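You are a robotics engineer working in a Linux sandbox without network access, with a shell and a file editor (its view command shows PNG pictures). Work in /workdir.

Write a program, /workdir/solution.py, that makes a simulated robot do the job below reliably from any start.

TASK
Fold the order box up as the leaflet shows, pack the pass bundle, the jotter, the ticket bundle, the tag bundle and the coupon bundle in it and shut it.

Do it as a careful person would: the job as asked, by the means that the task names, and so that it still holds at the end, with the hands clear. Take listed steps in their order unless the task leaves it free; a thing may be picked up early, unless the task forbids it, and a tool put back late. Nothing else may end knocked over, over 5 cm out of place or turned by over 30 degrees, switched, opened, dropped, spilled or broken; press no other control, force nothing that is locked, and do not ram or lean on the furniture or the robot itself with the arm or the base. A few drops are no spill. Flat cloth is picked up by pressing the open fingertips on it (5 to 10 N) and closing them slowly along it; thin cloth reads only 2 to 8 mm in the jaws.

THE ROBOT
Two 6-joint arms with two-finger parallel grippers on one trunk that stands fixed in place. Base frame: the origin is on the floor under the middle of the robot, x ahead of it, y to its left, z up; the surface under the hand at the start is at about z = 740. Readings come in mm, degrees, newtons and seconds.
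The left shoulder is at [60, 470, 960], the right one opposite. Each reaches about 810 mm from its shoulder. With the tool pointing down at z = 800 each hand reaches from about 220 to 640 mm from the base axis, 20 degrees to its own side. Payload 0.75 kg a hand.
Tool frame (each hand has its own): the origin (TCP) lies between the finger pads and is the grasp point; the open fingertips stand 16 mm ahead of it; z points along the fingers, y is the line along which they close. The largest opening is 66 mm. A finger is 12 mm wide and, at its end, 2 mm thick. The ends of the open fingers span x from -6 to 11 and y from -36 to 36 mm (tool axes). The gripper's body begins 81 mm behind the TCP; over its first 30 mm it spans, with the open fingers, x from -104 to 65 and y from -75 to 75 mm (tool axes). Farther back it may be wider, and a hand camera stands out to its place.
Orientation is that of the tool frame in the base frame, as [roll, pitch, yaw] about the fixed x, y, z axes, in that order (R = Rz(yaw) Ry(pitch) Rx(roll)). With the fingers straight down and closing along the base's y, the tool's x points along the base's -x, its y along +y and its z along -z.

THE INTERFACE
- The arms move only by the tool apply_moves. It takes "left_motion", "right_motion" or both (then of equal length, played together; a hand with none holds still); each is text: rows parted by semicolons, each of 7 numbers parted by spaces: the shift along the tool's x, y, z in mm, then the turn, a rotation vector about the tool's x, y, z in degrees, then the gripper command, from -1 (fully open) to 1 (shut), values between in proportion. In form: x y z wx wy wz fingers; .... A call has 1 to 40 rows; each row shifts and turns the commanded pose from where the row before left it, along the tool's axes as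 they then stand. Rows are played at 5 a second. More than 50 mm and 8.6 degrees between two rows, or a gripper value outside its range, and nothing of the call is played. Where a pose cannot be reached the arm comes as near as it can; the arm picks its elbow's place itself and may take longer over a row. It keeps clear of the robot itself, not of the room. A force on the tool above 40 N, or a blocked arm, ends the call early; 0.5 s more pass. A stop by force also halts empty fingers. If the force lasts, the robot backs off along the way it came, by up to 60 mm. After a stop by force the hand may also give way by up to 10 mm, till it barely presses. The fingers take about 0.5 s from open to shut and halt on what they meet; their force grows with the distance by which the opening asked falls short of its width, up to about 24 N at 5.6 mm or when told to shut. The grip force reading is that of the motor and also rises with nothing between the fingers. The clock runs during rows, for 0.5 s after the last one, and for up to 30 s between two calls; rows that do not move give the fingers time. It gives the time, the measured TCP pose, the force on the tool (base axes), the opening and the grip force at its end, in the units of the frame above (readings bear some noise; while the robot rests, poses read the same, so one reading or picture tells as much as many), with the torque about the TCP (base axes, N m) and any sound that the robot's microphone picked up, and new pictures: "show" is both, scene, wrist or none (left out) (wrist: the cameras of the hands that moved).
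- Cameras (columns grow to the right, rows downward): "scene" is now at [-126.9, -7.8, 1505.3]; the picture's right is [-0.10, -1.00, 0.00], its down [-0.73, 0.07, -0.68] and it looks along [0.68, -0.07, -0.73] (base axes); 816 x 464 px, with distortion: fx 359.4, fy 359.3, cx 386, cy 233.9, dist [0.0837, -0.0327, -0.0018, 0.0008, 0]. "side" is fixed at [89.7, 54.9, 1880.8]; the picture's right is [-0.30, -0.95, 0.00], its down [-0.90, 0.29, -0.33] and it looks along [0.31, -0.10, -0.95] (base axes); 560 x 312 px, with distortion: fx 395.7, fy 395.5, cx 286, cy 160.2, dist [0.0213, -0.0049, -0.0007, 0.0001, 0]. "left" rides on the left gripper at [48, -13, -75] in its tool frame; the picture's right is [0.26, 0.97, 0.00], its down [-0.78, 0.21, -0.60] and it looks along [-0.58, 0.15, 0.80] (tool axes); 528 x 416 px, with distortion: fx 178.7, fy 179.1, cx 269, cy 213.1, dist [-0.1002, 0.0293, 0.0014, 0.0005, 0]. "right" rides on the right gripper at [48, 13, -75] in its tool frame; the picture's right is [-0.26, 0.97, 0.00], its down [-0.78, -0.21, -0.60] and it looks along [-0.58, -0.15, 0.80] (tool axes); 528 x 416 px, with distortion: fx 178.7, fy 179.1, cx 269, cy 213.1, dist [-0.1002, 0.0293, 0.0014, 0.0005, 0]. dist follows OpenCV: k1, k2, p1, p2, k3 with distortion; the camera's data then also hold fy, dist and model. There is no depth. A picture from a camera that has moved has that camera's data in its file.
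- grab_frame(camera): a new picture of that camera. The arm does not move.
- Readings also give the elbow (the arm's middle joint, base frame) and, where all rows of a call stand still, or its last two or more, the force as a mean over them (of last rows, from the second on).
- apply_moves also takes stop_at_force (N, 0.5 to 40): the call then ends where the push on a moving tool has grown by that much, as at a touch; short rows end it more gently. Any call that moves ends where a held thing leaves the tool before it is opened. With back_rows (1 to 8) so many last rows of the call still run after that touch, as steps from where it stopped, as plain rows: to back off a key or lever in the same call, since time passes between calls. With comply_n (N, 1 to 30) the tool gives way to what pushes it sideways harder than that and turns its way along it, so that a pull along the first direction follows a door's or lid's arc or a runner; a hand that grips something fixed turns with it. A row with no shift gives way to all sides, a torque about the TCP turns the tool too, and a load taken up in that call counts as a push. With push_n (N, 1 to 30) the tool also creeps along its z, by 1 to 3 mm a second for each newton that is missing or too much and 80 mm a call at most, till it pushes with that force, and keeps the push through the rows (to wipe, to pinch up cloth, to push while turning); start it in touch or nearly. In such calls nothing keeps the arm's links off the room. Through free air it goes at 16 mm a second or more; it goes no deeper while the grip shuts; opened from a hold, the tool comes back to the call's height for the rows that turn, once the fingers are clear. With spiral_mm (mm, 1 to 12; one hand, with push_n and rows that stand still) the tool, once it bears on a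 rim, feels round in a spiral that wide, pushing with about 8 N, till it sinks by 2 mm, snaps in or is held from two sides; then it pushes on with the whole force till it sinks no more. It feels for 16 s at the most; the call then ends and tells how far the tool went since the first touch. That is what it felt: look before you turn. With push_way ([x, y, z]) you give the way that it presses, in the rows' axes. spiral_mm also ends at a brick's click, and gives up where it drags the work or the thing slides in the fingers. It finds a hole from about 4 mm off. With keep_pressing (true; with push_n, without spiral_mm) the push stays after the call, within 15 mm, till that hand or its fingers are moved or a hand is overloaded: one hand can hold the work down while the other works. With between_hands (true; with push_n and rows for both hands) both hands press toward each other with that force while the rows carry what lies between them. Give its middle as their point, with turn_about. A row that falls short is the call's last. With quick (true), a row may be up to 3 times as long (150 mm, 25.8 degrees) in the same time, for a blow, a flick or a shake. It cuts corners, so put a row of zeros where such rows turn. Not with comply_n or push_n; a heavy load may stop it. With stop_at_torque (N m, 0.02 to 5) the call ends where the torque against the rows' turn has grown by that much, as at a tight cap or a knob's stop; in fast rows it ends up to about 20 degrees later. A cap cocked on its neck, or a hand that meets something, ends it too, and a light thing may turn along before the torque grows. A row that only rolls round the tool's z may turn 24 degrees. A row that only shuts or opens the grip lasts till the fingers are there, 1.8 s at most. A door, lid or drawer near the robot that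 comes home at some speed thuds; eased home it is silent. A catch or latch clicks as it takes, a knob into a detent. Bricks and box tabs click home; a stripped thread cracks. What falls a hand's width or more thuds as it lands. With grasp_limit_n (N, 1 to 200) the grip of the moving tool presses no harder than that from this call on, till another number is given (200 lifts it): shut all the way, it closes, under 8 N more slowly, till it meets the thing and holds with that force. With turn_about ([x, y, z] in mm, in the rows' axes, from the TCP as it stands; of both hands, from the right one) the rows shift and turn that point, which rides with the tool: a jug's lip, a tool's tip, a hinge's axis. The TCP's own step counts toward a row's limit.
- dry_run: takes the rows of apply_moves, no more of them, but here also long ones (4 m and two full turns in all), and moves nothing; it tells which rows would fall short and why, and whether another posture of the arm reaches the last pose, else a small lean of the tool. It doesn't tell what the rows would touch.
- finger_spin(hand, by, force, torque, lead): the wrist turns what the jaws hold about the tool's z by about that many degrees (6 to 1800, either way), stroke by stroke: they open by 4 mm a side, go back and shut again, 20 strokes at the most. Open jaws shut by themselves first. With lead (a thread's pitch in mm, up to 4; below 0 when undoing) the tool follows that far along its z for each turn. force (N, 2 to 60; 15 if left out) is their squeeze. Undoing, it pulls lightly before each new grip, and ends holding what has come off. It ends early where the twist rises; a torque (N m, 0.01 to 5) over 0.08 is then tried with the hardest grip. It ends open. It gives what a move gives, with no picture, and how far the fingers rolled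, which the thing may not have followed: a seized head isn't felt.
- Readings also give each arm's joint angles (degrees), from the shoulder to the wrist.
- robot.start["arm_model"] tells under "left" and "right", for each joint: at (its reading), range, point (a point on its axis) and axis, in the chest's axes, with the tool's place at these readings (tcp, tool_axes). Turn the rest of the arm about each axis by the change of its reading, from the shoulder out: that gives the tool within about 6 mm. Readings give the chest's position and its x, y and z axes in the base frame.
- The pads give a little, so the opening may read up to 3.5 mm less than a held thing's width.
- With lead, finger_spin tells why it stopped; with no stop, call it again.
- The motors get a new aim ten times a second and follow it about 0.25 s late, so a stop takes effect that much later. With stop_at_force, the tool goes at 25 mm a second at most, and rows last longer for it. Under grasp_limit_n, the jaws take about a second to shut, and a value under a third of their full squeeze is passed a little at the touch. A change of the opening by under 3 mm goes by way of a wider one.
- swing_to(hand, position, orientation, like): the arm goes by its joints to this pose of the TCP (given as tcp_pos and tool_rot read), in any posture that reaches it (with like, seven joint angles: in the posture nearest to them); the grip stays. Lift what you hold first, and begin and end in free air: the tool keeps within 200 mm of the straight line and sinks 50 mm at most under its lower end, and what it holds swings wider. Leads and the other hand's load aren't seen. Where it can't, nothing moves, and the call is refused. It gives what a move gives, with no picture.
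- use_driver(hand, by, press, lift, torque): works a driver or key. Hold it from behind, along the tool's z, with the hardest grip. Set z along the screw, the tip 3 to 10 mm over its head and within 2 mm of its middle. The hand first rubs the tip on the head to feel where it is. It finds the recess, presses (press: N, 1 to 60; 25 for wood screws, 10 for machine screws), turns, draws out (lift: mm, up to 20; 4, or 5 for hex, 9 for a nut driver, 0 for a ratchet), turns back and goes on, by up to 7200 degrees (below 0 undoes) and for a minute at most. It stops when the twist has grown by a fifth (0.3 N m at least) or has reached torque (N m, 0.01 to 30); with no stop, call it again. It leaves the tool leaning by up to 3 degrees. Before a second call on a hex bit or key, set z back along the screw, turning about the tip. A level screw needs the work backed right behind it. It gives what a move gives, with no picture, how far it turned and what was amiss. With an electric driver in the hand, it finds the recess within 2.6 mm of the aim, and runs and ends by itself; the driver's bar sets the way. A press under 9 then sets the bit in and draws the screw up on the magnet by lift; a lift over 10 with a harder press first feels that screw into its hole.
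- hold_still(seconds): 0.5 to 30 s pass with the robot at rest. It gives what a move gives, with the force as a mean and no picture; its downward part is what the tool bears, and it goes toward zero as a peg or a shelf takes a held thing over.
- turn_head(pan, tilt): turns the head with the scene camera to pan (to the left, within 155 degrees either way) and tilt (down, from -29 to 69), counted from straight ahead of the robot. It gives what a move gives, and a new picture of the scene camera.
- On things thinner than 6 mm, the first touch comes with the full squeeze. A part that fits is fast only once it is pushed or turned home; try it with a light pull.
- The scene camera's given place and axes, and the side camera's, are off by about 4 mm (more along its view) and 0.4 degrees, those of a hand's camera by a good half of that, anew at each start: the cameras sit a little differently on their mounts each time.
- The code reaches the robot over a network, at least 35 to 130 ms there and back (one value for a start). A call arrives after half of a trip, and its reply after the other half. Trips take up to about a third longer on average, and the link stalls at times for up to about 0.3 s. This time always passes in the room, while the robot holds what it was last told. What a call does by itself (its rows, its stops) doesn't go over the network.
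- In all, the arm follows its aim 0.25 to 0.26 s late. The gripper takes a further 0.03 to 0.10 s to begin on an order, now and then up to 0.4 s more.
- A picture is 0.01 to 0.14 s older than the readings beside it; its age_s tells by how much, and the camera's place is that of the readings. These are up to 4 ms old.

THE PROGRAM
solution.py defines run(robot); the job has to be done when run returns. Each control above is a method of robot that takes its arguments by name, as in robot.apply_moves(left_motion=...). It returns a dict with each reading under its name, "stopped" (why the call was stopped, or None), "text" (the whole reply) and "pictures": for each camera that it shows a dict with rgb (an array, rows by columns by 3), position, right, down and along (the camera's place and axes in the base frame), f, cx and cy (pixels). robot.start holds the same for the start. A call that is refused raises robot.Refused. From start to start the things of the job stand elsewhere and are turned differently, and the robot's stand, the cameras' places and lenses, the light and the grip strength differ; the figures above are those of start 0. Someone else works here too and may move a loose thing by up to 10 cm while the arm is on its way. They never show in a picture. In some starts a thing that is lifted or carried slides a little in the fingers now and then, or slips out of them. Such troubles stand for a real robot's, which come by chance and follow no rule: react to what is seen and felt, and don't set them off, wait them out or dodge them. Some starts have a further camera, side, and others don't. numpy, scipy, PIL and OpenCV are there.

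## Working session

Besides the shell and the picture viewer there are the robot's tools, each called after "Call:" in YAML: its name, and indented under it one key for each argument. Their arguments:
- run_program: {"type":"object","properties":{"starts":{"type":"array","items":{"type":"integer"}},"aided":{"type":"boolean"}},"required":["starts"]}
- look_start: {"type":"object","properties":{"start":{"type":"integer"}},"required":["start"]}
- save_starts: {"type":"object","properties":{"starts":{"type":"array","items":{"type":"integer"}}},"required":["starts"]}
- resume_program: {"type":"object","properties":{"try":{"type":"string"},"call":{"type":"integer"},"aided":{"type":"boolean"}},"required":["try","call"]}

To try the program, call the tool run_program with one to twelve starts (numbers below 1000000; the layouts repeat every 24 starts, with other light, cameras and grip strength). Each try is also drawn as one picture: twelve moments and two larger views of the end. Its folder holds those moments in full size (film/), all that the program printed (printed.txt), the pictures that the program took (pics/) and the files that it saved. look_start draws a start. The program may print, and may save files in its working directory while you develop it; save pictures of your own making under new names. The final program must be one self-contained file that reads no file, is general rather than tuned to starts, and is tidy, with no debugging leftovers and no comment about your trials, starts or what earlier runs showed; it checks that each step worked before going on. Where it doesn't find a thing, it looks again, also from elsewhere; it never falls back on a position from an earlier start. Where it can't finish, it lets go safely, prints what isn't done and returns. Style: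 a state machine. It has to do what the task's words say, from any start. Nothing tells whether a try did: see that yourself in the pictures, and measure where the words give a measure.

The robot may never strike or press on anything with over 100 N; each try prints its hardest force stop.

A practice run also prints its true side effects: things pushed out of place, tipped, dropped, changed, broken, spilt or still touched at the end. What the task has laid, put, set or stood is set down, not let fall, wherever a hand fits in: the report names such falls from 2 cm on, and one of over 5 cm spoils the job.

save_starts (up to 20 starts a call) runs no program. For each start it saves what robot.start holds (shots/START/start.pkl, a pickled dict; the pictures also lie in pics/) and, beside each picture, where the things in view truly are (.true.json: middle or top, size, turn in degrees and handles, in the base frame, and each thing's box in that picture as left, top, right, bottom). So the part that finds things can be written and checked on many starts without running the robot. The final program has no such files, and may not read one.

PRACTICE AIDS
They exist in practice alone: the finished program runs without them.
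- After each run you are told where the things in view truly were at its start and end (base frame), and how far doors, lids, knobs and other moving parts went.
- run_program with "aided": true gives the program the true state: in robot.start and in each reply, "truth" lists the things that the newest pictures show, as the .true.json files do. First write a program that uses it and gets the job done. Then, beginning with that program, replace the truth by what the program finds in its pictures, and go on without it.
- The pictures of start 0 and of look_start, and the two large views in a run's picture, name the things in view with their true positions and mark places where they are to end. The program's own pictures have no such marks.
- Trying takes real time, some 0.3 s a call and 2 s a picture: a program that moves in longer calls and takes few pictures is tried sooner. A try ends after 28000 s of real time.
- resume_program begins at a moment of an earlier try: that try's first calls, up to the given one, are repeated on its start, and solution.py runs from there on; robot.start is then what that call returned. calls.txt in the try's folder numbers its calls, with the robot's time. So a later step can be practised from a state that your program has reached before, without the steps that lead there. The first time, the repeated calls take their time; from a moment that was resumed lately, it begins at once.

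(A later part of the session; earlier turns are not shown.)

```bash
cd /workdir && cat src/d_arm* src/e_plan*
```

```text
# ------------------------------------------------------------------ moving

STIFFNESS = vec(1.0, 5.0, 3.5, 1.4, 1.8, 1.0)        # N m per degree
SAG = vec(0, 0.14, 0.14, 0.45, 0.45, 0)              # degrees per N m of weight
FRICTION = vec(0.14, 0.22, 0.12, 0.13, 0.13, 0.1)    # degrees of lag
LOAD_FRICTION = vec(0.08, 0.08, 0.08, 0.08, 0.08, 0)  # further degrees per N m


class Trouble(Exception):
    """A step did not work out."""


class Stopped(Trouble):
    """The robot cut a move short."""


class Cramped(Trouble):
    """A hand cannot get to where it is needed."""


class Pose:
    """A true tool pose, with the opening and the force that the fingertips are to exert."""

    def __init__(self, position, axes, gap, force=(0, 0, 0)):
        self.position = np.array(position, float)
        self.axes = axes
        self.gap = gap
        self.force = np.array(force, float)

    def but(self, shift=(0, 0, 0), gap=None, force=None):
        return Pose(self.position + shift, self.axes, self.gap if gap is None else gap,
                    self.force if force is None else force)

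    def toward(self, other, t):
        axes = self.axes @ turn(rotvec(self.axes.T @ other.axes) * t)
        mix = lambda a, b: a + (b - a) * t
        return Pose(mix(self.position, other.position), axes, mix(self.gap, other.gap),
                    mix(self.force, other.force))

    def tip(self, finger=0):
        return self.position + self.axes @ tip_offset(self.gap, finger)


def tip_offset(gap, finger):
    """The end of a finger's pad (finger: -1, 1, or 0 for the middle) in the tool frame."""
    return vec(3, finger * gap / 2, FINGER_TIP)


def at_tip(point, axes, gap, finger=0, force=(0, 0, 0)):
    return Pose(point - axes @ tip_offset(gap, finger), axes, gap, force)


def weight_torques(hand, q):
    position, tool, points, axes = chain(hand, q)
    masses = [(1, 0.8, points[1] * 0.35 + points[2] * 0.65), (2, 0.32, points[2] * 0.65 + points[3] * 0.35),
              (3, 0.41, points[2] * 0.17 + points[3] * 0.83), (4, 0.115, points[3] + tool[:, 2] * 45),
              (5, 0.6, position + tool @ vec(-8, 0, -100))]
    torques = np.zeros(6)
    for link, mass, centre in masses:
        torques[:link + 1] += (np.cross(centre - points, -0.00981 * mass * UP) * axes).sum(1)[:link + 1]
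    return torques


class Arm:
    """Turns wanted true poses into rows, making up for sag, friction and give."""

    def __init__(self, hand, estimate):
        self.hand = hand
        self.estimate = estimate
        self.goal = self.command = self.strain = None
        self.drag = np.zeros(6)
        self.trim = np.zeros(3)     # what is added to the wanted place because the tool fell short
        self.adrift = True          # whether the robot's commanded pose is known only roughly

    def aim(self, pose):
        """The pose to command so that the tool comes to the wanted one."""
        q = self.estimate.reading(self.hand, pose.position + self.trim, pose.axes)
        position, tool, points, axes = chain(self.hand, q)
        levers = position + tool[:, 2] * FINGER_TIP - points
        push = (np.cross(levers, pose.force) * axes).sum(1) / 1000
        weight = weight_torques(self.hand, q)
        strain = q + push / STIFFNESS
        if self.strain is not None:
            self.drag = np.clip(self.drag + (strain - self.strain) / 0.15, -1, 1)
        self.strain = strain
        lag = self.drag * (FRICTION + LOAD_FRICTION * abs(push - weight))
        return chain(self.hand, strain - SAG * weight + lag)[:2]

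    def restart(self, pose):
        """Take the arm to be at rest in this pose."""
        self.strain, self.drag, self.trim, self.adrift = None, np.zeros(6), np.zeros(3), True
        self.command, self.goal = self.aim(pose), pose

    def row(self, pose):
        """A row toward the pose, and whether it gets there."""
        target, start = Pose(*self.aim(pose), 0), Pose(*self.command, 0)
        count = 1 + int(max(np.linalg.norm(target.position - start.position) / 49,
                            np.linalg.norm(rotvec(start.axes.T @ target.axes)) / 8.4))
        step = start.toward(target, 1 / count)
        self.command, self.goal = (step.position, step.axes), pose
        return np.r_[(step.position - start.position) @ start.axes, rotvec(start.axes.T @ step.axes),
                     np.clip(1 - 2 * pose.gap / WIDEST, -1, 1)], count == 1

    def route(self, poses, speed, spin):
        """The poses with steps filled in between them."""
        route, before = [], self.goal
        for pose in poses:
            count = 1 + int(max(np.linalg.norm(pose.position - before.position) / speed,
                                np.linalg.norm(rotvec(before.axes.T @ pose.axes)) / spin,
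                                np.linalg.norm(pose.force - before.force) / 6) - 1e-6)
            route += [before.toward(pose, k / count) for k in range(1, count + 1)]
            before = pose
        return route


class Rig:
    """The robot with its two arms, its cameras and what they have shown."""

    def __init__(self, robot):
        self.robot = robot
        self.reply = robot.start
        self.estimate = Estimate()
        self.arms = {hand: Arm(hand, self.estimate) for hand in HANDS}
        self.bundles = {}       # where each bundle was last seen
        self.packed = []
        self.carried = None     # the hand that holds a bundle, and the pose where it took it
        self.outcomes = [{}]    # the crease angles that the last step may have left
        self.focus = 0          # the y, in the box's frame, of the part that is being worked on
        self.clicks = self.pinches = 0
        self.heel = 0           # degrees by which a pinch is tipped to load its inner fingertip
        self.peaks = {}         # how far each crease has been bent

    def listen(self, reply):
        self.clicks += sum(line.count("click") for line in reply["text"].splitlines() if line.startswith("heard"))
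        return reply

    def note(self, reply):
        self.reply = self.listen(reply)
        return reply

    def now(self, hand):
        """The tool's true pose, from the newest reading."""
        joints = joint_angles(hand, *read_pose(self.reply, hand))
        return Pose(*self.estimate.arm(hand, joints)[:2], self.reply[hand + "_finger_gap"])

    def goal(self, hand):
        return self.arms[hand].goal

    def shortfall(self, hand):
        return self.goal(hand).position - self.now(hand).position

    def trim(self, hand, share=(1, 1, 0)):
        """Make up, from now on, for what the hand has come to rest off its goal."""
        self.arms[hand].trim += np.clip(self.shortfall(hand) * share, -8, 8)

    def swing(self, hand, pose):
        """Go to a pose in free air by the joints, which also tells where the command stands."""
        arm = self.arms[hand]
        arm.restart(pose.but(gap=self.reply[hand + "_finger_gap"]))
        position, axes = arm.command
        like = np.insert(joint_angles(hand, position, axes), 2, 0)
        if hand == "left":
            like *= (-1, 1, 1, 1, -1, 1, -1)
        orientation = Rotation.from_matrix(axes).as_euler("xyz", degrees=True)
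        self.note(self.robot.swing_to(hand=hand, position=position.tolist(),
                                      orientation=orientation.tolist(), like=like.tolist()))
        arm.adrift = False

    def move(self, ways, speed=30, spin=6, wait=0, carrying=False, **options):
        """Take each hand through its list of poses, then stay for so many rows."""
        routes = {hand: self.arms[hand].route(poses, speed, spin) for hand, poses in ways.items()}
        for hand, route in routes.items():
            if min(reach_margin(hand, *chain(hand, self.estimate.reading(hand, p.position, p.axes))[:2])
                   for p in route) < 0.5:
                raise Cramped("a pose is out of the %s hand's reach" % hand)
        done, length = 0, max(map(len, routes.values())) + wait
        while done < length:
            texts, reached = {hand: [] for hand in routes}, []
            while done < length and len(reached) < 40:
                rows = {hand: self.arms[hand].row(route[min(done, len(route) - 1)]) for hand, route in routes.items()}
                for hand, (row, _) in rows.items():
                    texts[hand].append(" ".join("%.4f" % v for v in row))
                done += all(there for _, there in rows.values())
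                reached.append(done)
            reply = self.note(self.robot.apply_moves(
                **{hand + "_motion": ";".join(rows) for hand, rows in texts.items()}, **options))
            stop = reply["stopped"] or ("out of reach" if "out of reach" in reply["text"] else "")
            if stop:
                for hand in HANDS:
                    self.arms[hand].restart(self.now(hand))
                if carrying or "left the tool" not in stop:
                    raise Stopped(stop)
                row = re.search(r"row (\d+)", stop)
                done = min(reached[int(row[1]) - 1] if row else done, length - 1)

    def view(self, camera):
        reply = self.listen(self.robot.grab_frame(camera=camera))
        return View(camera, reply["pictures"][camera], self.reply)


# ---------------------------------------------------------- choosing poses

SIDE_OF = {"left": 1, "right": -1}
OTHER = {"left": "right", "right": "left"}
PLATE_X, PLATE_Z = 185.0, 846.0       # the robot's own deck, with the margin that it keeps
LEAFLET_X, LEAFLET_Y = 598.0, 320.0   # the leaflet leans back somewhere beyond this x, and within this y to either side


def box_axes(rig):
    return rz(rig.estimate.x[2])


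def box_point(rig, x, y, z):
    return vec(*rig.estimate.x[:2], TABLE) + box_axes(rig) @ vec(x, y, z)


def lid_slope(rig):
    return rig.estimate.angle("back") + rig.estimate.angle("lid")


def pointing(closing, lean=(0, 0, 0)):
    """Tool axes with y along the closing line, pointing down, then turned by the lean."""
    y = unit(np.array(closing, float))
    return turn(lean) @ np.array([np.cross(y, -UP), y, -UP]).T


def heading(hand, point):
    d = point - SHOULDER[hand]
    return np.arctan2(d[1], d[0]) / RAD


def leaning(direction, lean):
    """Tool axes with the fingers pointing down and, by the lean, along the direction."""
    return rz(direction) @ ry(-lean) @ DOWN


def resting_on(point, axes, gap, force):
    """The pose in which the lowest corner of the fingertips lies level with the point."""
    return at_tip(point + UP * 5 * abs(axes[2, 0]), axes, gap, 0, (0, 0, -force))


def looking(hand, target, distance, tilt, direction, roll=0):
    """A pose from which the hand's camera sees the target just beside the fingers."""
    axes = leaning(direction, tilt) @ rz(roll)
    sight = axes @ unit(vec(-0.2, 0.08 * SIDE_OF[hand], 1))
    eye = target - sight * distance
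    return within_reach(hand, Pose(eye - axes @ vec(48, -13 * SIDE_OF[hand], -75), axes, WIDEST))


def spheres_of(poses, fingers=True):
    """The gripper's spheres in the room for each of the poses."""
    every = []
    for pose in poses:
        local = np.vstack([hand_spheres(pose.gap), (45, 0, -90, 23)])
        local = local[local[:, 2] < (99 if fingers else -60)]
        every.append(np.c_[pose.position + local[:, :3] @ pose.axes.T, local[:, 3]])
    return np.vstack(every)


def gap_between(a, b):
    return (cdist(a[:, :3], b[:, :3]) - a[:, 3:] - b[:, 3]).min()


def forearm_spheres(hand, poses):
    spheres = []
    for pose in poses:
        elbow, wrist = chain(hand, joint_angles(hand, pose.position, pose.axes))[2][2:4]
        spheres += [(*(wrist + (elbow - wrist) * t), 40) for t in (0, 0.15, 0.3, 0.45)]
    return np.array(spheres)


def card_spheres(frames):
    return np.vstack([np.c_[origin + PANELS[name].grid @ axes.T, np.full(len(PANELS[name].grid), 2)]
                      for name, (axes, origin) in frames.items()])


def lid_spheres(estimate):
    return card_spheres({name: frame for name, frame in estimate.frames().items() if "lid" in (name, PANELS[name].parent)})


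def freedom(hand, poses, vacant=(0, 0)):
    """The least room (in mm, reach counted alike) that the gripper's body has from the fixed things along the poses.

    The leaflet is taken to stand either behind the vacant spot (x, y) or beside it.
    """
    x, y, z, radius = spheres_of(poses, fingers=False).T
    deck = np.hypot(np.maximum(x - PLATE_X, 0), np.maximum(z - PLATE_Z, 0)) - radius
    stands = (max(LEAFLET_X, vacant[0] + 15), LEAFLET_Y), (LEAFLET_X, min(LEAFLET_Y, abs(vacant[1]) - 20))
    leaflet = np.array([np.maximum((foot + 0.55 * (z - TABLE) - x) * 0.87, abs(y) - half) - radius for foot, half in stands])
    reach = min(reach_margin(hand, pose.position, pose.axes) for pose in poses)
    return min(deck.min(), leaflet.min(), (z - TABLE - radius).min(), 3 * reach - 9, 8 * reach - 24)


def card_room(hand, poses, card, fingers=True):
    return gap_between(np.vstack([spheres_of(poses, fingers), forearm_spheres(hand, poses)]), card)


def ranked(estimate, hand, ways, enough=20, vacant=(0, 0)):
    """(score, poses) for each way, given as (cost, poses); the best first."""
    card = card_spheres(estimate.frames())
    scored = [(min(freedom(hand, poses, vacant), card_room(hand, poses, card, False), enough) - cost, poses)
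              for cost, poses in ways]
    return sorted(scored, key=lambda pair: -pair[0])


def choose(rig, ways, creases={}):
    """One of its ways for each hand, such that they have most room from each other and from the box with these creases."""
    best = {}
    for hand, options in ways.items():
        best[hand] = [option for option in ranked(rig.estimate.supposing(creases), hand, options)[:12] if option[0] > -12]
        if not best[hand]:
            raise Cramped("the %s hand has no room" % hand)
    if len(best) == 1:
        say("  choose", {h: round(o[0][0]) for h, o in best.items()})
        return {hand: options[0][1] for hand, options in best.items()}
    shapes = {hand: [spheres_of(poses) for _, poses in options] for hand, options in best.items()}
    pairs = [(left[0] + right[0] + 2 * min(gap_between(a, b), 25), left[1], right[1])
             for left, a in zip(best["left"], shapes["left"]) for right, b in zip(best["right"], shapes["right"])]
    _, left, right = max(pairs, key=lambda pair: pair[0])
    say("  choose", round(_), round(gap_between(spheres_of(left), spheres_of(right))))
    return {"left": left, "right": right}


def within_reach(hand, pose):
    """The pose, drawn toward the shoulder if the arm would have to stretch for it."""
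    wrist = pose.position - pose.axes[:, 2] * HAND - SHOULDER[hand]
    return pose.but(-unit(wrist * (1, 1, 0)) * max(np.linalg.norm(wrist) - 590, 0))


def transit(hand, start, end, corners=(), step=39):
    """Poses along straight lines by way of the corners (x, y), with the tool turning as the joints would turn it."""
    a, b = (joint_angles(hand, pose.position, pose.axes) for pose in (start, end))
    points = np.array([start.position[:2], *corners, end.position[:2]])
    lengths = np.r_[0, np.cumsum(np.linalg.norm(np.diff(points, axis=0), axis=1) + 1e-3)]
    count = 1 + int(max(abs(b - a).max() / 30, lengths[-1] / step))
    poses = []
    for t in np.union1d(np.arange(1, count) / count, lengths[1:-1] / lengths[-1]):
        x, y = (np.interp(t * lengths[-1], lengths, column) for column in points.T)
        z = start.position[2] + (end.position[2] - start.position[2]) * t
        poses.append(within_reach(hand, Pose((x, y, z), chain(hand, a + (b - a) * t)[1], end.gap)))
    return poses + [end]


def travel(rig, targets, height=130):
    """Take the hands up, across and down to the targets: the fingertips at least so high, and over the lid if need be."""
    lid = lid_spheres(rig.estimate)

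    def across(hand, height):
        start, end = (within_reach(hand, pose.but(UP * max(TABLE + height - pose.tip()[2], 0), force=(0, 0, 0)))
                      for pose in (rig.goal(hand), targets[hand]))
        return [start, *transit(hand, start, end)]

    ways = {}
    for hand, target in targets.items():
        way = across(hand, height)
        if card_room(hand, way, lid) < min(card_room(hand, [way[0], way[-1]], lid) - 3, 30):
            way = across(hand, max(lid[:, 2].max() + 35 - TABLE, height))
        rig.arms[hand].trim[:] = 0
        if rig.arms[hand].adrift:
            rig.move({hand: way[:1]})
            rig.swing(hand, way[0])
        ways[hand] = way + [target]
    rig.move(ways, speed=40, spin=8)
```

```bash
cd /workdir && cat src/h_lid* src/i_job*
```

```text
# ------------------------------------------------------------------- the lid
# A step of the fingertips behind the lid: the back wall's angle, the lid's angle, the distance
# from the lid's hinge, and the forces into the lid and along it.

SHUTTING = [(75, 0, 125, 1, 0), (90, 0, 85, 3, 0), (90, 15, 85, 3, 1), (90, 30, 80, 2, 1.5), (90, 45, 80, 2, 1.5),
            (90, 58, 80, 2, 1.5)]
SHUT = {"back": 88, "lid": 92, "flap": 88}

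# A rim of the lid: where the fingertips take it, how they may be pitched, and how far the lid may be tipped meanwhile.
Rim = namedtuple("Rim", "spot pitches rises")
RIMS = {("wing", NEAR): Rim((-WING_X - 29, LID_Y - 136), (27, 22, 32), (0, 12, 24)),
        ("wing", FAR): Rim((WING_X + 29, LID_Y - 136), (-27, -22, -32), (0, 12, 24)),
        "flap": Rim((0, FLAP_Y - 12), (0, 15, -15), (0, -6, -12))}


def lid_point(rig, back, lid, x, along, depth):
    """A point of the lid at these crease angles: so far from its hinge and so far off its inner face."""
    hinge = vec(x, -WALL_Y, CARD / 2) + rx(-back) @ vec(0, LID_Y + WALL_Y, 0)
    return box_point(rig, *(hinge + rx(-back - lid) @ vec(0, -along, depth)))


def tray_holds(rig):
    """Ways for the left hand to hold the empty tray down, clear of the lid that comes up."""
    lid = lid_spheres(rig.estimate.supposing({"back": 80, "lid": 42}))
    ways = [(cost, [at_tip(pose.tip(), pose.axes @ rz(roll), 30, 0, pose.force)])
            for cost, (pose, _) in holds(rig, "left", [(0, 0, 25), (2, 0, 35)]) for roll in (0, 180, 45, -45)]
    return [(cost + max(30 - gap_between(spheres_of(poses), lid), 0), poses) for cost, poses in ways]


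def astride(rig, name, creases, spot, direction, flip, gap):
    """The fingers astride a panel at these crease angles; their spot and direction are those in its flat drawing."""
    axes, origin = rig.estimate.supposing(creases).frames()[name]
    y, z = flip * UP, unit(vec(*direction, 0))
    return at_tip(origin + axes @ vec(*spot, 0), axes @ np.array([np.cross(y, z), y, z]).T, gap)


def lid_lifts(rig, peak=89):
    """Ways to take the flap, scooping it up if it lies low, and to draw the back wall upright by it.

    A pull along the lid keeps the lid's own crease straight.
    """
    back, lid, flap = (rig.estimate.angle(name) for name in SHUT)
    box, low = box_axes(rig), np.clip(0.3 * flap, 2, 4.5)

    def way(flip, x):
        def scoop(y, z, lean):
            axes = box @ rx(lean) @ pointing((0, flip, 0))
            return at_tip(box_point(rig, x, FLAP_END + y, z), axes, 56, -flip)

        def grip(*angles, gap=0, pull=0):
            pose = astride(rig, "flap", dict(zip(SHUT, angles)), (x, FLAP_END + 24), (0, 1), flip, gap)
            return pose.but(force=-pull * pose.axes[:, 2])

        if back + lid < 6:
            taking = [scoop(-7, low, 33), scoop(7, low, 33), scoop(15, 14, 40), scoop(26, 40, 48), grip(12, 10, 18, gap=12)]
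        else:
            first = grip(back, lid, max(flap, 38 - back - lid), gap=52)
            taking = [withdrawn(first, 45), first]
        rising = [grip(angle, 14, 18 - 0.45 * angle, pull=6) for angle in np.linspace(max(back + lid - 14, 20), peak, 10)]
        return [*taking, taking[-1].but(gap=0), *rising, grip(65, 10, 0), grip(42, 8, 5), grip(42, 8, 5, gap=36)]

    return [(abs(x) / 10, way(flip, x)) for flip in (1, -1) for x in (0, 30, -30)]


def lift_lid(rig):
    """Draw the back wall up against the ears and hold it there till its crease has set."""
    ways = choose(rig, {"right": lid_lifts(rig), "left": tray_holds(rig)})
    poses = ways["right"]
    held = next(number for number, pose in enumerate(poses) if pose.gap == 0)
    take_places(rig, ways, {"right": 25, "left": 25})
    rig.outcomes = [dict(zip(SHUT, angles)) for angles in ((42, 10, 5), (22, 12, 10), (5, 15, 15), (0, 0, 20), (0, 0, 5))]
    rig.pinches = 0
    rig.move({"right": poses[1:held]}, speed=5)
    probe(rig, ("scene",), "scooped")
    rig.move({"right": [poses[held]]}, wait=2)
    probe(rig, ("scene",), "gripped")
    check_card(rig, "right", "the flap")
    rig.move({"right": poses[held + 1:-3]}, speed=10, wait=25)
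    probe(rig, ("scene",), "lid lifted")
    say("  lifted", rig.shortfall("right") @ box_axes(rig), rig.reply["right_wrist_force"], rig.reply["right_finger_gap"])
    rig.move({"right": poses[-3:-1]}, speed=10)
    release(rig, "right", poses[-1], withdrawn(poses[-1], 60))
    let_go(rig, "left")


def rim_turns(rig, name, peak):
    """Ways to take a wing or the flap of the raised lid between the fingers and turn it about its crease."""
    rim, aim = RIMS[name], FOLDS[name].aim
    back, lid, start = (rig.estimate.angle(crease) for crease in ("back", "lid", name))

    def way(flip, pitch, rise):
        def pose(angle, rise=0, gap=0):
            creases = {"back": back + rise * 0.6, "lid": lid + rise * 0.4, name: angle}
            return astride(rig, name, creases, rim.spot, (np.sin(pitch * RAD), np.cos(pitch * RAD)), flip, gap)
        first = pose(start, 0, 52)
        return [withdrawn(first, 45), first, pose(start), *[pose(angle, rise) for angle in np.linspace(start, peak, 20)],
                pose((peak + aim) / 2, rise), pose(aim), pose(aim, 0, 26)]

    return [(abs(pitch - rim.pitches[0]) / 2 + abs(rise) / 5, way(flip, pitch, rise))
            for flip in (1, -1) for pitch in rim.pitches for rise in rim.rises]


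def turn_rim(rig, name):
    """Turn a wing or the flap in beyond its angle and hold it there till the crease has set."""
    def expect(*angles):
        rig.outcomes = [{**others, name: angle} for angle in angles]

    aim, peak = FOLDS[name].aim, overbend(rig, name)
    others = {"back": rig.estimate.angle("back"), "lid": rig.estimate.angle("lid"), "flap": 0}
    ways = choose(rig, {"right": rim_turns(rig, name, peak), "left": tray_holds(rig)})
    _, first, grip, *turning, halfway, home, opened = ways["right"]
    take_places(rig, ways, {"right": 10, "left": 25})
    rig.trim("right", UP)
    expect(rig.estimate.angle(name), 0, aim / 2, aim, -30)
    rig.move({"right": [first, grip]}, speed=6, wait=2)
    check_card(rig, "right", "the lid's rim")
    probe(rig, ("scene", "left"), "rim gripped")
    rig.move({"right": turning}, spin=7, wait=30)
    probe(rig, ("scene", "left"), "rim turned to %d" % peak)
    check_card(rig, "right", "the lid's rim")
    expect(aim, 0)
    rig.peaks[name] = peak
    rig.move({"right": [halfway, home]}, spin=7)
    release(rig, "right", opened, withdrawn(opened, 55))
    let_go(rig, "left")


def lid_pushes(rig, steps):
    """Ways to come in behind the lid and follow its outer face with the fingertips through the steps still to go."""
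    box, back, lid = box_axes(rig), rig.estimate.angle("back"), rig.estimate.angle("lid")
    steps = [step for step in steps[:-1] if step[0] + step[1] > back + lid] + steps[-1:]

    def way(swivel, last):
        def pose(back, lid, along, push=0, drag=0):
            axes = box @ leaning(90 - swivel * max(lid, 0) / 90, np.interp(back + lid, (105, 165), (55, last)))
            force = box @ rx(-back - lid) @ vec(0, -drag, push)
            return at_tip(lid_point(rig, back, lid, 0, along, -CARD / 2 - 4), axes, 50, 0, force)
        behind = pose(back, lid - 14, steps[0][2] + 5)
        return [withdrawn(behind, 70), behind] + [pose(*step) for step in steps]

    return [(abs(last - 30) / 10 + swivel / 20, way(swivel, last)) for swivel in (0, 15, 30) for last in (20, 30, 40)]


def shut_lid(rig, tuck_at=70):
    """Push the lid over while the left hand braces the tray, tuck the flap in behind the front wall and push on."""
    box, flap = box_axes(rig), rig.estimate.angle("flap")
    steps = SHUTTING + [(90, tuck_at, 80, 2, 1.5), (90, 81, 80, 3, 1.5), (90, 91, 85, 6, 2)]
    *over, entered, home = choose(rig, {"right": lid_pushes(rig, steps)}, SHUT)["right"]

    def before(y, z):
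        return at_tip(box_point(rig, 0, y, z), box @ leaning(-90, 50), 56)

    def on_flap(lid, angle, along, push):
        axes = box @ rx(-90 - lid - angle)
        point = lid_point(rig, 90, lid, 0, LID_Y - FLAP_Y, 0) + axes @ vec(0, -along, -4)
        return at_tip(point, before(0, 0).axes, 56, 0, axes @ vec(0, 0, push))

    take_places(rig, {"right": over, "left": [before(WALL_Y + 20, 40)]}, {"right": 0})
    rig.outcomes = [SHUT, *[dict(zip(SHUT, angles)) for angles in ((88, 80, 92), (83, 60, flap), (83, 60, 0), (50, 50, flap))]]
    rig.move({"left": [before(WALL_Y + 6, 40)]}, speed=5)
    rig.move({"right": over[1:]}, speed=6)
    probe(rig, ("scene",), "lid over")
    start = min(flap - 20, 45)
    rig.move({"left": [before(125, 45), before(135, 110), on_flap(tuck_at, start, 33, 0)]}, speed=10)
    rig.move({"left": [on_flap(tuck_at, angle, 33, max(angle - flap, 0) / 10) for angle in np.linspace(start, 104, 6)]}, speed=4)
    probe(rig, ("scene",), "tucked")
    rig.move({"left": [on_flap(81, 98, 17, 5)], "right": [entered]}, speed=3)
    probe(rig, ("scene",), "entered")
    rig.move({"left": [before(115, 75)]}, speed=8)
    rig.move({"right": [home]}, speed=3, wait=2)
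    say("  home", rig.shortfall("right") @ box, rig.reply["right_wrist_force"])
    probe(rig, ("scene",), "home")
    rig.move({"right": [hover(home, 0), hover(home, 90)]}, speed=8)


def press_lid(rig):
    """Push a lid home whose flap is already in behind the front wall."""
    poses = choose(rig, {"right": lid_pushes(rig, [(90, 91, 110, 8, 2)])}, SHUT)["right"]
    take_places(rig, {"right": poses}, {"right": 0})
    rig.outcomes = [SHUT, {name: rig.estimate.angle(name) for name in SHUT}]
    rig.move({"right": poses[1:]}, speed=4, wait=2)
    rig.move({"right": [hover(poses[-1], 0), hover(poses[-1], 90)]}, speed=8)


# -------------------------------------------------------- the state machine

# Where the box is to lie (x, y, yaw) for each part of the work to be within reach.
NEAR_PLACE, FAR_PLACE, EARS_PLACE = vec(412, 35, 0), vec(371, 55, 7), vec(395, 5, 0)
LID_PLACE, PACKING_PLACE, SHUTTING_PLACE = vec(385, 12, -8), vec(355, 0, 85), vec(410, 10, 5)

# A stage has a place for the box, a test of what has been seen, and a step that is repeated till the test holds.
Stage = namedtuple("Stage", "title place focus done step tries")


def fold_stage(title, name, place):
    def step(rig):
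        (fold_over if edge_is_up(rig, name) else pinch_up)(rig, name)
    return Stage(title, place, 0, lambda rig: raised(rig, name) > FOLDS[name].least, step, 14)


def ear_stage(title, name):
    return Stage(title, EARS_PLACE, 0, lambda rig: name in rig.peaks, lambda rig: turn_ear(rig, name), 6)


def front_stage():
    def step(rig):
        (lock_front if rig.estimate.angle("front") > 17 else lift_front)(rig)

    def done(rig):
        locked = rig.estimate.angle("front") > UPRIGHT and rig.clicks >= 2
        if locked:
            rig.estimate.take(rig.estimate.supposing(FRONT_SHUT)).settle()
        return locked
    return Stage("lock the front wall", EARS_PLACE, 0, done, step, 8)


def back_stage():
    def step(rig):
        if lid_slope(rig) > 6 or edge_is_up(rig, "flap"):
            lift_lid(rig)
        else:
            pinch_up(rig, "flap")
    return Stage("raise the back wall", LID_PLACE, -100, lambda rig: rig.estimate.angle("back") > 30, step, 14)


def rim_stage(title, name):
    return Stage(title, LID_PLACE, -100, lambda rig: rig.estimate.angle(name) > FOLDS[name].least,
                 lambda rig: turn_rim(rig, name), 6)


def pack_stage(name):
    def done(rig):
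        bundle, target = rig.bundles.get(name), berth(rig, name)
        x, y, yaw = (bundle.place - target.place) @ box_axes(rig) if bundle else (99, 99, 0)
        if abs(x) < BERTHS[name][4] and abs(y) < 10 and abs(wrap(yaw, 180)) < 9:
            rig.packed.append(name)
        return name in rig.packed

    def step(rig):
        rig.bundles.update({packed: berth(rig, packed) for packed in rig.packed})
        find_bundles(rig, [name])
        move_bundle(rig, name, berth(rig, name))
        return "decide"
    return Stage("pack the " + name, PACKING_PLACE, 0, done, step, 12)


STAGES = [
    fold_stage("raise the near side wall", ("side", NEAR), NEAR_PLACE),
    fold_stage("raise the far side wall", ("side", FAR), FAR_PLACE),
    *[ear_stage("turn in ear %d" % number, name) for number, name in enumerate(EARS, 1)],
    fold_stage("crease the front wall's top", "top", EARS_PLACE),
    front_stage(),
    back_stage(),
    rim_stage("turn in the near wing", ("wing", NEAR)),
    rim_stage("turn in the far wing", ("wing", FAR)),
    rim_stage("turn in the lid's flap", "flap"),
    *[pack_stage(name) for name in BUNDLES],
    Stage("shut the lid", SHUTTING_PLACE, 0, lambda rig: lid_slope(rig) > 177,
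          lambda rig: (press_lid if lid_slope(rig) > 168 else shut_lid)(rig), 5),
]


class Job:
    """Each state is a method that gives the name of the next state; trouble leads to "recover"."""

    def __init__(self, rig):
        self.rig = rig
        self.stages = list(STAGES)
        self.calibrated = False
        self.tries = Counter()
        self.trouble = None

    def run(self, state="survey"):
        while state != "end":
            try:
                state = getattr(self, state)()
            except Exception as trouble:
                say("  TROUBLE", self.rig.robot.n, state, trouble if isinstance(trouble, Trouble) else traceback.format_exc()[-700:])
                self.trouble = trouble
                state = "recover" if self.may_try("recover", 8) else "give_up"

    def may_try(self, what, limit):
        self.tries[what] += 1
        return self.tries[what] <= limit

    def survey(self):
        for hand in HANDS:
            self.rig.swing(hand, rest_pose(hand))
        search_box(self.rig)
        calibrate(self.rig)
        self.calibrated = True
        mark(self.rig, "cal", len(self.stages))
        return "decide"

    def decide(self):
        while self.stages and self.stages[0].done(self.rig):
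            mark(self.rig, self.stages[0].title, len(self.stages) - 1)
            del self.stages[0]
            self.tries.clear()
            self.trouble = None
        if not self.stages:
            return "finish"
        self.rig.focus = self.stages[0].focus
        off = abs(self.stages[0].place - self.rig.estimate.x[PLACE])
        allowed = (5, 5, 2) if isinstance(self.trouble, Cramped) else (14, 16, 5)
        return "clear" if (off > allowed).any() else "work"

    def clear(self):
        """Put a bundle that lies in the box's way aside."""
        rig = self.rig
        loose = [name for name in BUNDLES if name not in rig.packed]
        find_bundles(rig, loose)
        swept = swept_by(rig, [stage.place for stage in self.stages[:-len(BUNDLES) - 1] or self.stages[:1]])
        in_way = [name for name in loose if rig.bundles[name].distance(swept) < CLEARANCE]
        if not in_way:
            return "slide"
        if not self.may_try("clear", 20):
            return "give_up"
        move_bundle(rig, in_way[0], parking_place(rig, in_way[0], swept))
        return "clear"

    def slide(self):
        if not self.may_try("slide", 6):
            return "give_up"
        self.trouble = None
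        (drag_box if lid_slope(self.rig) > 15 else slide_box)(self.rig, self.stages[0].place)
        return "inspect"

    def work(self):
        stage = self.stages[0]
        if not self.may_try("work", stage.tries):
            return "give_up"
        return stage.step(self.rig) or "inspect"

    def inspect(self):
        inspect(self.rig)
        return "decide"

    def recover(self):
        back_off(self.rig)
        return "inspect" if self.calibrated else "survey"

    def finish(self):
        rest(self.rig)
        return "end"

    def give_up(self):
        print("Not done:", "; ".join(stage.title for stage in self.stages), "| last trouble:", self.trouble)
        say("GIVE UP")
        for way_out in (back_off, rest):
            try:
                way_out(self.rig)
            except Exception as trouble:
                print("The hands could not be taken clear:", trouble)
        return "end"


def run(robot):
    Job(Rig(robot)).run()
```

```bash
cd /workdir && cat src/f_steps* && grep -n "def back_off" -A45 src/g_pack* && cat dev/fake.py dev/t33.py
```

```text
# ------------------------------------------------- watching and placing the box

CAMERAS = ("scene", *HANDS)
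FITTING = 0.7               # the least share of the outline that matches where the estimate is right


class Moved(Trouble):
    """The box is not where it was."""


def rest_pose(hand):
    return Pose((330, SIDE_OF[hand] * 430, 1020), DOWN, WIDEST)


def rest(rig):
    travel(rig, {hand: rest_pose(hand) for hand in HANDS})


def best_fit(rig, views, guesses=({},), reaches=(12, 8, 5, 3, 3)):
    """Of the guesses (crease angles by name, the likeliest first) the one that fits the views best, with its match."""
    trials = [rig.estimate.supposing(guess) for guess in guesses]
    matches = [trial.fit(views, reaches) for trial in trials]
    best = np.argmax([trial.hits - 2 * trial.misses - 6 * rank for rank, trial in enumerate(trials)])
    say("  fit", vec(*matches) * 100, [int(t.hits - 2 * t.misses) for t in trials], describe(trials[best]), true_state(rig))
    return matches[best], trials[best]


def search_box(rig, guesses=({},)):
    """Find the box anew from the head, with the hands out of the way."""
    rest(rig)
    view = rig.view("scene")
    rig.estimate.x[PLACE] = find_box(rig.estimate, view, rig.estimate.x[2] + np.arange(-180, 180, 4))
    rig.estimate.loosen(10, 3)
    match, trial = best_fit(rig, [view], guesses, (8, 5, 3, 3))
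    if match < FITTING:
        raise Moved("the box is not to be seen as it should be")
    rig.estimate.take(trial)


def calibrate(rig):
    """Learn the errors of each arm from how the flat blank looks to its camera in several postures."""
    for hand in HANDS:
        fitted = 0
        for x, y, distance, tilt, swivel, roll in (
                (0, 90, 330, 10, 0, 0), (-40, 120, 230, 5, 0, 70), (40, 120, 230, 5, 0, -70),
                (0, 110, 230, 35, 30, 0), (-60, 60, 230, 30, -35, 0)):
            target = box_point(rig, x, y if hand == "left" else -y - 60, 0)
            pose = looking(hand, target, distance, tilt, heading(hand, target) + swivel, roll)
            if reach_margin(hand, pose.position, pose.axes) < 4:
                continue
            travel(rig, {hand: pose})
            rig.move({hand: [pose]})
            match, trial = best_fit(rig, [rig.view(hand)], reaches=(24, 16, 10, 5, 3, 3)[fitted > 1:])
            if match > FITTING:
                rig.estimate.take(trial)
                fitted += 1
        travel(rig, {hand: rest_pose(hand)})
        confirm_box(rig)
        if fitted < 3:
            raise Moved("the %s hand does not see the blank where it should be" % hand)


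def stand_back(rig):
    """Take both hands out of the way, to where their cameras see the part of the box that is being worked on."""
    lids = np.vstack([lid_spheres(rig.estimate.supposing(outcome)) for outcome in [{}, *rig.outcomes]])
    poses = {}
    for hand in HANDS:
        target = box_point(rig, 0, rig.focus, 0) + vec(0, 70 * SIDE_OF[hand], 0)
        options = []
        for distance, tilt, swivel in product((290, 340, 390), (25, 40), (15, -10, -35)):
            pose = looking(hand, target, distance, tilt, heading(hand, target) - swivel * SIDE_OF[hand])
            cost = distance / 25 + tilt / 5 - swivel / 15
            options.append((min(freedom(hand, [pose]) + 25, card_room(hand, [pose], lids), 35) - cost, pose))
        poses[hand] = max(options, key=lambda pair: pair[0])[1]
    travel(rig, poses)


def inspect(rig):
    """See where the box is now, and which of the outcomes of the last step has come about."""
    rig.estimate.loosen(5, 2)
    for attempt in range(2):
        stand_back(rig)
        match, trial = best_fit(rig, [rig.view(camera) for camera in CAMERAS], rig.outcomes, (16, 10, 5, 3, 3))
        if match > FITTING:
            rig.estimate.take(trial).settle()
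            rig.outcomes = [{}]
            return
        if attempt == 0:
            search_box(rig, rig.outcomes)
    raise Moved("the box is not to be seen as it should be")


def confirm_box(rig):
    """Make sure that the box has stayed where it was while the hands were on their way."""
    trial = Estimate().take(rig.estimate)
    trial.loosen(5, 2)
    match = trial.fit([rig.view("scene")], (6, 3, 3))
    shift = abs(trial.x - rig.estimate.x)[PLACE]
    say("  confirm %.2f" % match, shift)
    if match < 0.55 or (shift > (5, 5, 2.5)).any():
        raise Moved("the box has been moved")


def hover(pose, height=15):
    return pose.but(UP * height, force=(0, 0, 0))


def withdrawn(pose, distance):
    return pose.but(-pose.axes[:, 2] * distance, force=(0, 0, 0))


def take_places(rig, ways, heights={}):
    """Bring each hand down from above to the first pose of its way."""
    travel(rig, {hand: hover(poses[0], heights.get(hand, 15)) for hand, poses in ways.items()})
    confirm_box(rig)
    for hand in ways:
        rig.trim(hand)
    rig.move({hand: [hover(poses[0], 0), poses[0]] for hand, poses in ways.items()}, speed=5)


def let_go(rig, hand):
    rig.move({hand: [hover(rig.goal(hand), 0), hover(rig.goal(hand))]})


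def release(rig, hand, opened, away):
    """Open the fingers, give them time to come free, and only then take the hand away."""
    rig.move({hand: [opened]}, wait=2)
    rig.move({hand: [away]}, speed=15)


def slide_places(start, end):
    count = 2 + int(max(np.linalg.norm((end - start)[:2]) / 10, abs(end - start)[2] / 2.5))
    return [start + (end - start) * t for t in np.linspace(0, 1, count)]


def slide_spots(rig):
    """For each hand the spots (cost, x, y) where the card is flat and free."""
    front = [(0, 0, 120), (2, -50, 120), (2, 50, 120)] if rig.estimate.angle("front") < 5 else []
    return {"left": front + [(3, 0, 50), (4, -40, 40), (4, 40, 40)],
            "right": [(0, 0, -200), (2, -40, -200), (2, 40, -200), (4, 0, -130), (4, 0, -270)]}


def slide_box(rig, place, press=9):
    """Press a fingertip of each hand on the flat card and slide the box over the table to the place."""
    places = slide_places(rig.estimate.x[PLACE], place)
    options = {hand: [] for hand in HANDS}
    for hand, spots in slide_spots(rig).items():
        for (cost, *spot), lean in product(spots, (0, 10, 20, 30, 38)):
            points = [vec(*p[:2], TABLE) + rz(p[2]) @ (*spot, CARD) for p in places]
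            drag = unit(points[-1] - points[0]) * press * 0.6
            poses = [resting_on(point, leaning(heading(hand, np.mean(points, 0)), lean), 0, press) for point in points]
            options[hand].append((cost + abs(lean - 10) / 5, poses[:1] + [pose.but(force=pose.force + drag) for pose in poses]))
    ways = choose(rig, options)
    take_places(rig, ways)
    rig.move({hand: poses[1:] for hand, poses in ways.items()})
    for hand in HANDS:
        rig.trim(hand)
    rig.move({hand: poses[-1:] for hand, poses in ways.items()}, wait=1)
    rig.estimate.x[PLACE] = place
    rig.estimate.loosen(6, 2)
    for arm in rig.arms.values():
        arm.trim[:] = 0
    rig.move({hand: [poses[-1].but(force=(0, 0, -press)), hover(poses[-1], 0), hover(poses[-1])]
              for hand, poses in ways.items()})


def drag_box(rig, place):
    """Take the front wall between the left hand's fingers and draw and turn the tray over the table to the place.

    The grip can work the wall's tabs loose, so they are pressed home again afterwards.
    """
    def way(flip, pitch, x=-3):
        def pose(place, gap):
            point = vec(*place[:2], TABLE) + rz(place[2]) @ (x, WALL_Y - 3.3, WALL_HEIGHT - 13)
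            return at_tip(point, rz(place[2]) @ pointing((0, flip, 0), (0, pitch, 0)), gap)
        start = rig.estimate.x[PLACE]
        return [pose(start, 30), *[pose(p, 0) for p in slide_places(start, place)], pose(place, 30)]

    poses = choose(rig, {"left": [(abs(pitch) / 3, way(flip, pitch)) for flip in (1, -1) for pitch in (0, 10, -10)]})["left"]
    travel(rig, {"right": rest_pose("right")})
    take_places(rig, {"left": poses}, {"left": 30})
    rig.move({"left": poses[1:2]}, wait=2)
    say("  drag grip", rig.reply["left_finger_gap"], rig.reply["left_grip_force"])
    probe(rig, ("scene",), "gripped")
    rig.move({"left": poses[2:-1]}, spin=3, wait=2)
    probe(rig, ("scene",), "dragged")
    rig.estimate.x[PLACE] = place
    rig.estimate.loosen(8, 5)
    top = hover(poses[-2], 17).but(rz(place[2]) @ vec(0, -2.5, 0) - rig.shortfall("left") * (1, 1, 0))
    release(rig, "left", poses[-1], hover(poses[-1], 35))
    probe(rig, ("scene",), "released")
    rig.move({"left": [hover(top, 18)]}, wait=2)
    rig.trim("left")
    rig.move({"left": [top, top.but(force=(0, 0, -22))]}, speed=5, wait=10)
    say("  reseat", rig.shortfall("left") @ box_axes(rig), rig.reply["left_wrist_force"])
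    rig.move({"left": [top, hover(top, 25)]})
    probe(rig, ("scene",), "left")
234:def back_off(rig):
235-    """Set down whatever is held, open the fingers and take both hands up and away."""
236-    if rig.carried and rig.reply[rig.carried[0] + "_grip_force"] > 5 < rig.reply[rig.carried[0] + "_finger_gap"]:
237-        hand, grip = rig.carried
238-        rig.carried = None
239-        rig.move({hand: carry_way(rig, hand, rig.goal(hand).but(gap=grip.gap), grip) + [grip.but(force=(0, 0, -3))]}, speed=10)
240-    rig.carried = None
241-    for hand in HANDS:
242-        pose = rig.goal(hand).but(force=(0, 0, 0))
243-        rig.move({hand: [pose, *[pose.but(gap=min(rig.now(hand).gap + 10, WIDEST))] * 2]}, grasp_limit_n=FULL_GRIP)
244-        rig.move({hand: [within_reach(hand, withdrawn(rig.goal(hand), np.clip(TABLE + 100 - pose.tip()[2], 40, 100)))]}, speed=15)
245-
246-
247-def move_bundle(rig, name, target):
248-    """Take the bundle to the target and see where it has come to lie; or, if it has moved, only see that."""
249-    bundle = rig.bundles[name]
250-    hand, score, grips = transfers(rig, bundle, target)
251-    say("  transfer", bundle.name, hand, round(score))
252-    if score < -8:
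253-        draw_aside(rig, bundle, target)
254-        return
255-    seen = look_closely(rig, hand, bundle, hover(grips[0], 85))
256-    if not seen:
257-        return
258-    taker, score, grips = transfers(rig, seen, target)
259-    if np.linalg.norm((seen.place - bundle.place)[:2]) < 25 and taker == hand and score >= -8:
260-        take_bundle(rig, hand, seen, grips[0])
261-        put_bundle(rig, hand, seen, grips[0], target, grips[1])
262-        yaw = seen.place[2] + rotvec(grips[1].axes @ grips[0].axes.T)[2]
263-        yaw = target.place[2] + 180 * round((yaw - target.place[2]) / 180)
264-        seen = see_bundle(rig, rig.view(hand), name, [target.place], 40, target.floor, [yaw])
265-    if seen:
266-        rig.bundles[name] = seen
267-
268-
269-def swept_by(rig, places):
270-    """Points of the table that the box covers on its way to these places."""
271-    way = [rig.estimate.x[PLACE]]
272-    for place in places:
273-        way += slide_places(way[-1], place)
274-    card = np.vstack([card_spheres(panel_frames(place, rig.estimate.x[ANGLES])) for place in way[::2] + way[-1:]])
275-    return card[card[:, 2] < TABLE + 45, :2]
276-
277-
278-def parking_place(rig, name, swept):
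279-    """A place on the table, clear of the box's way and of the other bundles, where the bundle is easily taken again."""
import glob,sys,pickle
exec(''.join(open(f).read() for f in sorted(glob.glob('/workdir/src/[a-y]_*.py'))))
np.set_printoptions(precision=1,suppress=True,linewidth=200)
say=print; probe=mark=lambda *a,**k:None
confirm_box=lambda rig:None
class FakeRig(Rig):
    def __init__(s,place,angles):
        class R: start={}; Refused=KeyError
        super().__init__(R); s.estimate.x[PLACE]=place
        for n,a in angles.items(): s.estimate.x[slot(n)]=a
        for h in HANDS: s.arms[h].restart(rest_pose(h)); s.arms[h].adrift=False
        s.reply={h+k:v for h in HANDS for k,v in (('_finger_gap',3),('_grip_force',0),('_wrist_force',0))}; s.worst=99; s.near=999
    def now(s,h): return s.goal(h)
    def move(s,ways,speed=30,spin=6,wait=0,carrying=False,**o):
        routes={h:s.arms[h].route(p,speed,spin) for h,p in ways.items()}
        for h,r in routes.items():
            m=[reach_margin(h,p.position,p.axes) for p in r]; k=int(np.argmin(m))
            if m[k]<3: print('   TIGHT',h,round(m[k],1),r[k].tip(),joint_angles(h,r[k].position,r[k].axes),sys._getframe(1).f_code.co_name)
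            s.worst=min(s.worst,m[k])
        for h,r in routes.items():
            fn=sys._getframe(1).f_code.co_name
            if lid_slope(s)>8 and fn in('travel','put_bundle','take_bundle'):
                e=card_room(h,r,lid_spheres(s.estimate)); s.room=min(getattr(s,'room',99),e); f=freedom(h,r)
                if e<15 or f<0: print('   ROOM',h,round(e),round(f),fn,sys._getframe(1).f_lineno,end=' ')
        for k in range(max(map(len,routes.values()))):
            for h,r in routes.items(): s.arms[h].goal=r[min(k,len(r)-1)]
            s.near=min(s.near,gap_between(*[spheres_of([s.goal(h)]) for h in HANDS]))
WALLS={('side',-1):88,('side',1):88,**{e:84 for e in EARS}}
exec(open('/workdir/dev/fake.py').read())
import itertools
say=lambda *a: print(*a,end=' ') if a[0]=='  choose' else None
for d in itertools.product((-14,14),(-16,16),(-5,5)):
    g=FakeRig(FAR_PLACE+d,{('side',-1):88,('ear',-1,1):-25,('ear',-1,-1):-25})
    g.reply.update({h+'_torque':np.zeros(3) for h in HANDS})
    print(d,end=' ')
    try:
        pinch_up(g,('side',1)); g.estimate.x[slot(('side',1))]=12; fold_over(g,('side',1)); g.estimate.x[slot(('side',1))]=90; stand_back(g); slide_box(g,EARS_PLACE)
    except Trouble as t: print('TROUBLE',t,end=' ')
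    print('worst %.0f near %.0f'%(g.worst,g.near))
for d in itertools.product((-14,14),(-16,16),(-5,5)):
  for A in ({'flap':15},{'back':5,'lid':8,'flap':15},{'back':24,'lid':14,'flap':5}):
    g=FakeRig(LID_PLACE+d,{**WALLS,**FRONT_SHUT,**A})
    if A=={'flap':15}: print(d,end=' ')
    try: lift_lid(g); stand_back(g)
    except Trouble as t: print('TROUBLE',t,end=' ')
    print('worst %.0f near %.0f |'%(g.worst,g.near),end=' ')
  print()
```

```bash
cd /workdir && sed -n 335,350p runs/105_start106/calls.txt | cut -c1-400; ls runs/105_start106; tail -40 runs/105_start106/out.txt | cut -c1-400
```

```text
335 634.5 s apply_moves
336 636.1 s apply_moves
337 642.4 s apply_moves
338 642.5 s grab_frame
339 642.7 s grab_frame
340 642.9 s grab_frame
341 648.0 s apply_moves
342 649.5 s apply_moves
343 650.7 s apply_moves
344 651.9 s apply_moves
345 653.1 s apply_moves
346 654.6 s apply_moves
347 655.8 s apply_moves
348 657.2 s apply_moves
349 658.5 s apply_moves
350 659.7 s apply_moves
c004_scene.png
c007_left.png
c010_left.png
c013_left.png
c016_left.png
c019_left.png
c021_scene.png
c024_right.png
c027_right.png
c030_right.png
c033_right.png
c036_right.png
c038_scene.png
c040_scene.png
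c042_right.png
c047_right.png
c054_right.png
c056_right.png
c061_right.png
c068_right.png
c070_right.png
c075_right.png
c082_right.png
c084_scene.png
c090_scene.png
c091_left.png
c092_right.png
c094_scene.png
c100_scene.png
c101_left.png
c102_right.png
c104_scene.png
c108_right.png
c111_scene.png
c112_left.png
c113_right.png
c115_scene.png
c121_right.png
c125_scene.png
c126_left.png
c127_right.png
c129_scene.png
c135_scene.png
c136_left.png
c137_right.png
c139_scene.png
c144_left.png
c147_scene.png
c148_left.png
c149_right.png
c151_scene.png
c157_left.png
c161_scene.png
c162_left.png
c163_right.png
c165_scene.png
c171_scene.png
c172_left.png
c173_right.png
c175_scene.png
c185_scene.png
c186_left.png
c187_right.png
c189_scene.png
c199_scene.png
c200_left.png
c201_right.png
c203_scene.png
c213_scene.png
c214_left.png
c215_right.png
c217_scene.png
c227_scene.png
c228_left.png
c229_right.png
c231_scene.png
c235_left.png
c238_scene.png
c239_left.png
c240_right.png
c242_scene.png
c248_left.png
c252_scene.png
c253_left.png
c254_right.png
c256_scene.png
c260_right.png
c266_scene.png
c267_left.png
c268_right.png
c270_scene.png
c273_right.png
c275_right.png
c289_right.png
c292_right.png
c298_scene.png
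c299_left.png
c300_right.png
c302_scene.png
c308_scene.png
c309_left.png
c310_right.png
c312_scene.png
c317_right.png
c320_scene.png
c321_left.png
c322_right.png
c324_scene.png
c327_scene.png
c329_scene.png
c332_scene.png
c338_scene.png
c339_left.png
c340_right.png
calls.txt
film
film.png
log.pkl
marks.pkl
out.txt
pics
printed.txt
solution.py
  choose 78 40
288 t543 r tip [-73.1  81.7  53.5] err [ 1.  -1.6 -3.1] 0.3 F [ 8.3 14.7 33.8] gap 0.0 26.4  ['heard: click, click']
   PROBE seat 289 || (401 -2 2) F90 T79 I101 Sn89 Sf89 Enf90 Eff90 Enb79 Efb84
  pressed [3.0, 4.6, 16.8] [0.1 3.5 4. ]
   PROBE held 292 || (399 -4 1) F90 T89 I91 Sn89 Sf89 Enf90 Eff90 Enb79 Efb84
  clicks 2
  fit [95.9 96.4 96.1 96.1 67.6] [702, 644, 641, 661, 21] (394 -6 1.3) F91 T79 I111 Sn90 Sf90 Enf84 Eff85 Enb83 Efb83 || (399 -4 1) F89 T88 I91 Sn89 Sf89 Enf90 Eff90 Enb79 Efb84
== MARK lock the front wall call 300 t 564.6 (394 -6 1.3) F90 T90 I90 Sn90 Sf90 Enf84 Eff85 Enb83 Efb83 || (399 -4 1) F89 T88 I91 Sn89 Sf89 Enf90 Eff90 Enb79 Efb84
  choose 83 81
  confirm 0.98 [0.  1.3 0. ]
  fit [95.9] [649] (388 8 -3.8) F90 T90 I90 Sn90 Sf90 Enf84 Eff85 Enb83 Efb83 || (393 9 -4) F89 T88 I91 Sn89 Sf89 Enf90 Eff90 Enb79 Efb84
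  choose {'right': 20}
  confirm 1.00 [0.3 0.6 0. ]
  pinch flap [ 1.7 -0.2  1.2] tq -0.57
  pinched [1.2 6.3 1.2] 44.6 10.1
  tipped 41.4 7.2
   PROBE tipped 317 || (394 5 -4) F89 T88 I91 P42 Sn89 Enf90
  fit [94.7] [595] (390 10 -3.7) F90 T90 I90 P15 Sn90 Sf90 Enf84 Eff85 Enb83 Efb83 || (395 11 -4) F89 T88 I91 P16 Sn89 Enf90 Eff90
  choose 87 117
  confirm 0.98 [0.4 0.7 0.1]
   PROBE scooped 327 || (396 11 -4) F89 T88 I91 B11 L9 P20 Sn89 Sf89 Enf90 Eff90
   PROBE gripped 329 || (396 11 -4) F89 T88 I91 B12 L10 P19 Sn89 Sf89 Enf90 Eff90
  card the flap 1.8 32.6 [-1.3 -0.2  0.9]
   PROBE lid lifted 332 || (395 11 -4) F90 T83 I96 B91 L11 P-19 Sn89 Sf89 Enf90 Eff90
  lifted [-2.   1.7 -0.7] [-6.4, -7.2, -4.6] 1.8
  fit [95.4 95.5 95.5 64.  83.6] [638, 641, 642, -60, 387] (390 11 -3.4) F90 T90 I90 B39 L3 P3 Sn90 Sf90 Enf84 Eff85 Enb83 Efb83 || (395 12 -4) F90 T83 I96 B90 L11 P2 Sn89 Sf89 Enf90 Eff90 Enb85
== MARK raise the back wall call 340 t 642.4 (390 11 -3.4) F90 T90 I90 B39 L3 P3 Sn90 Sf90 Enf84 Eff85 Enb83 Efb83 || (395 12 -4) F90 T83 I96 B90 L11 P2 Sn89 Sf89 Enf90 Eff90 Enb85
  choose 80 142
341 t648 l tip [-18.5  33.4 140.6] err [-16.9   7.5 111.3] 53.9 F [-4.7  4.   0.8] gap 30.2 0.1  ['right hand out of reach, approached as far as the arm can: row 17 (row 17: joint 6 at its end (1 is at the shoulder); short by 9.0 mm and 0.0 degrees)']
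341 t648 r tip [-138.6 -263.3  197. ] err [-0.9 -0.9 33.5] 1.1 F [ 0.8 -0.3  0.8] gap 51.8 0.1  ['right hand out of reach, approached as far as the arm can: row 17 (row 17: joint 6 at its end (1 is at the shoulder); short by 9.0 mm and 0.0 degrees)']
  TROUBLE 341 work out of reach
  TROUBLE 343 recover a pose is out of the right hand's reach
  TROUBLE 345 recover a pose is out of the right hand's reach
  TROUBLE 347 recover a pose is out of the right hand's reach
  TROUBLE 349 recover a pose is out of the right hand's reach
  TROUBLE 351 recover a pose is out of the right hand's reach
  TROUBLE 353 recover a pose is out of the right hand's reach
  TROUBLE 355 recover a pose is out of the right hand's reach
  TROUBLE 357 recover a pose is out of the right hand's reach
GIVE UP
```

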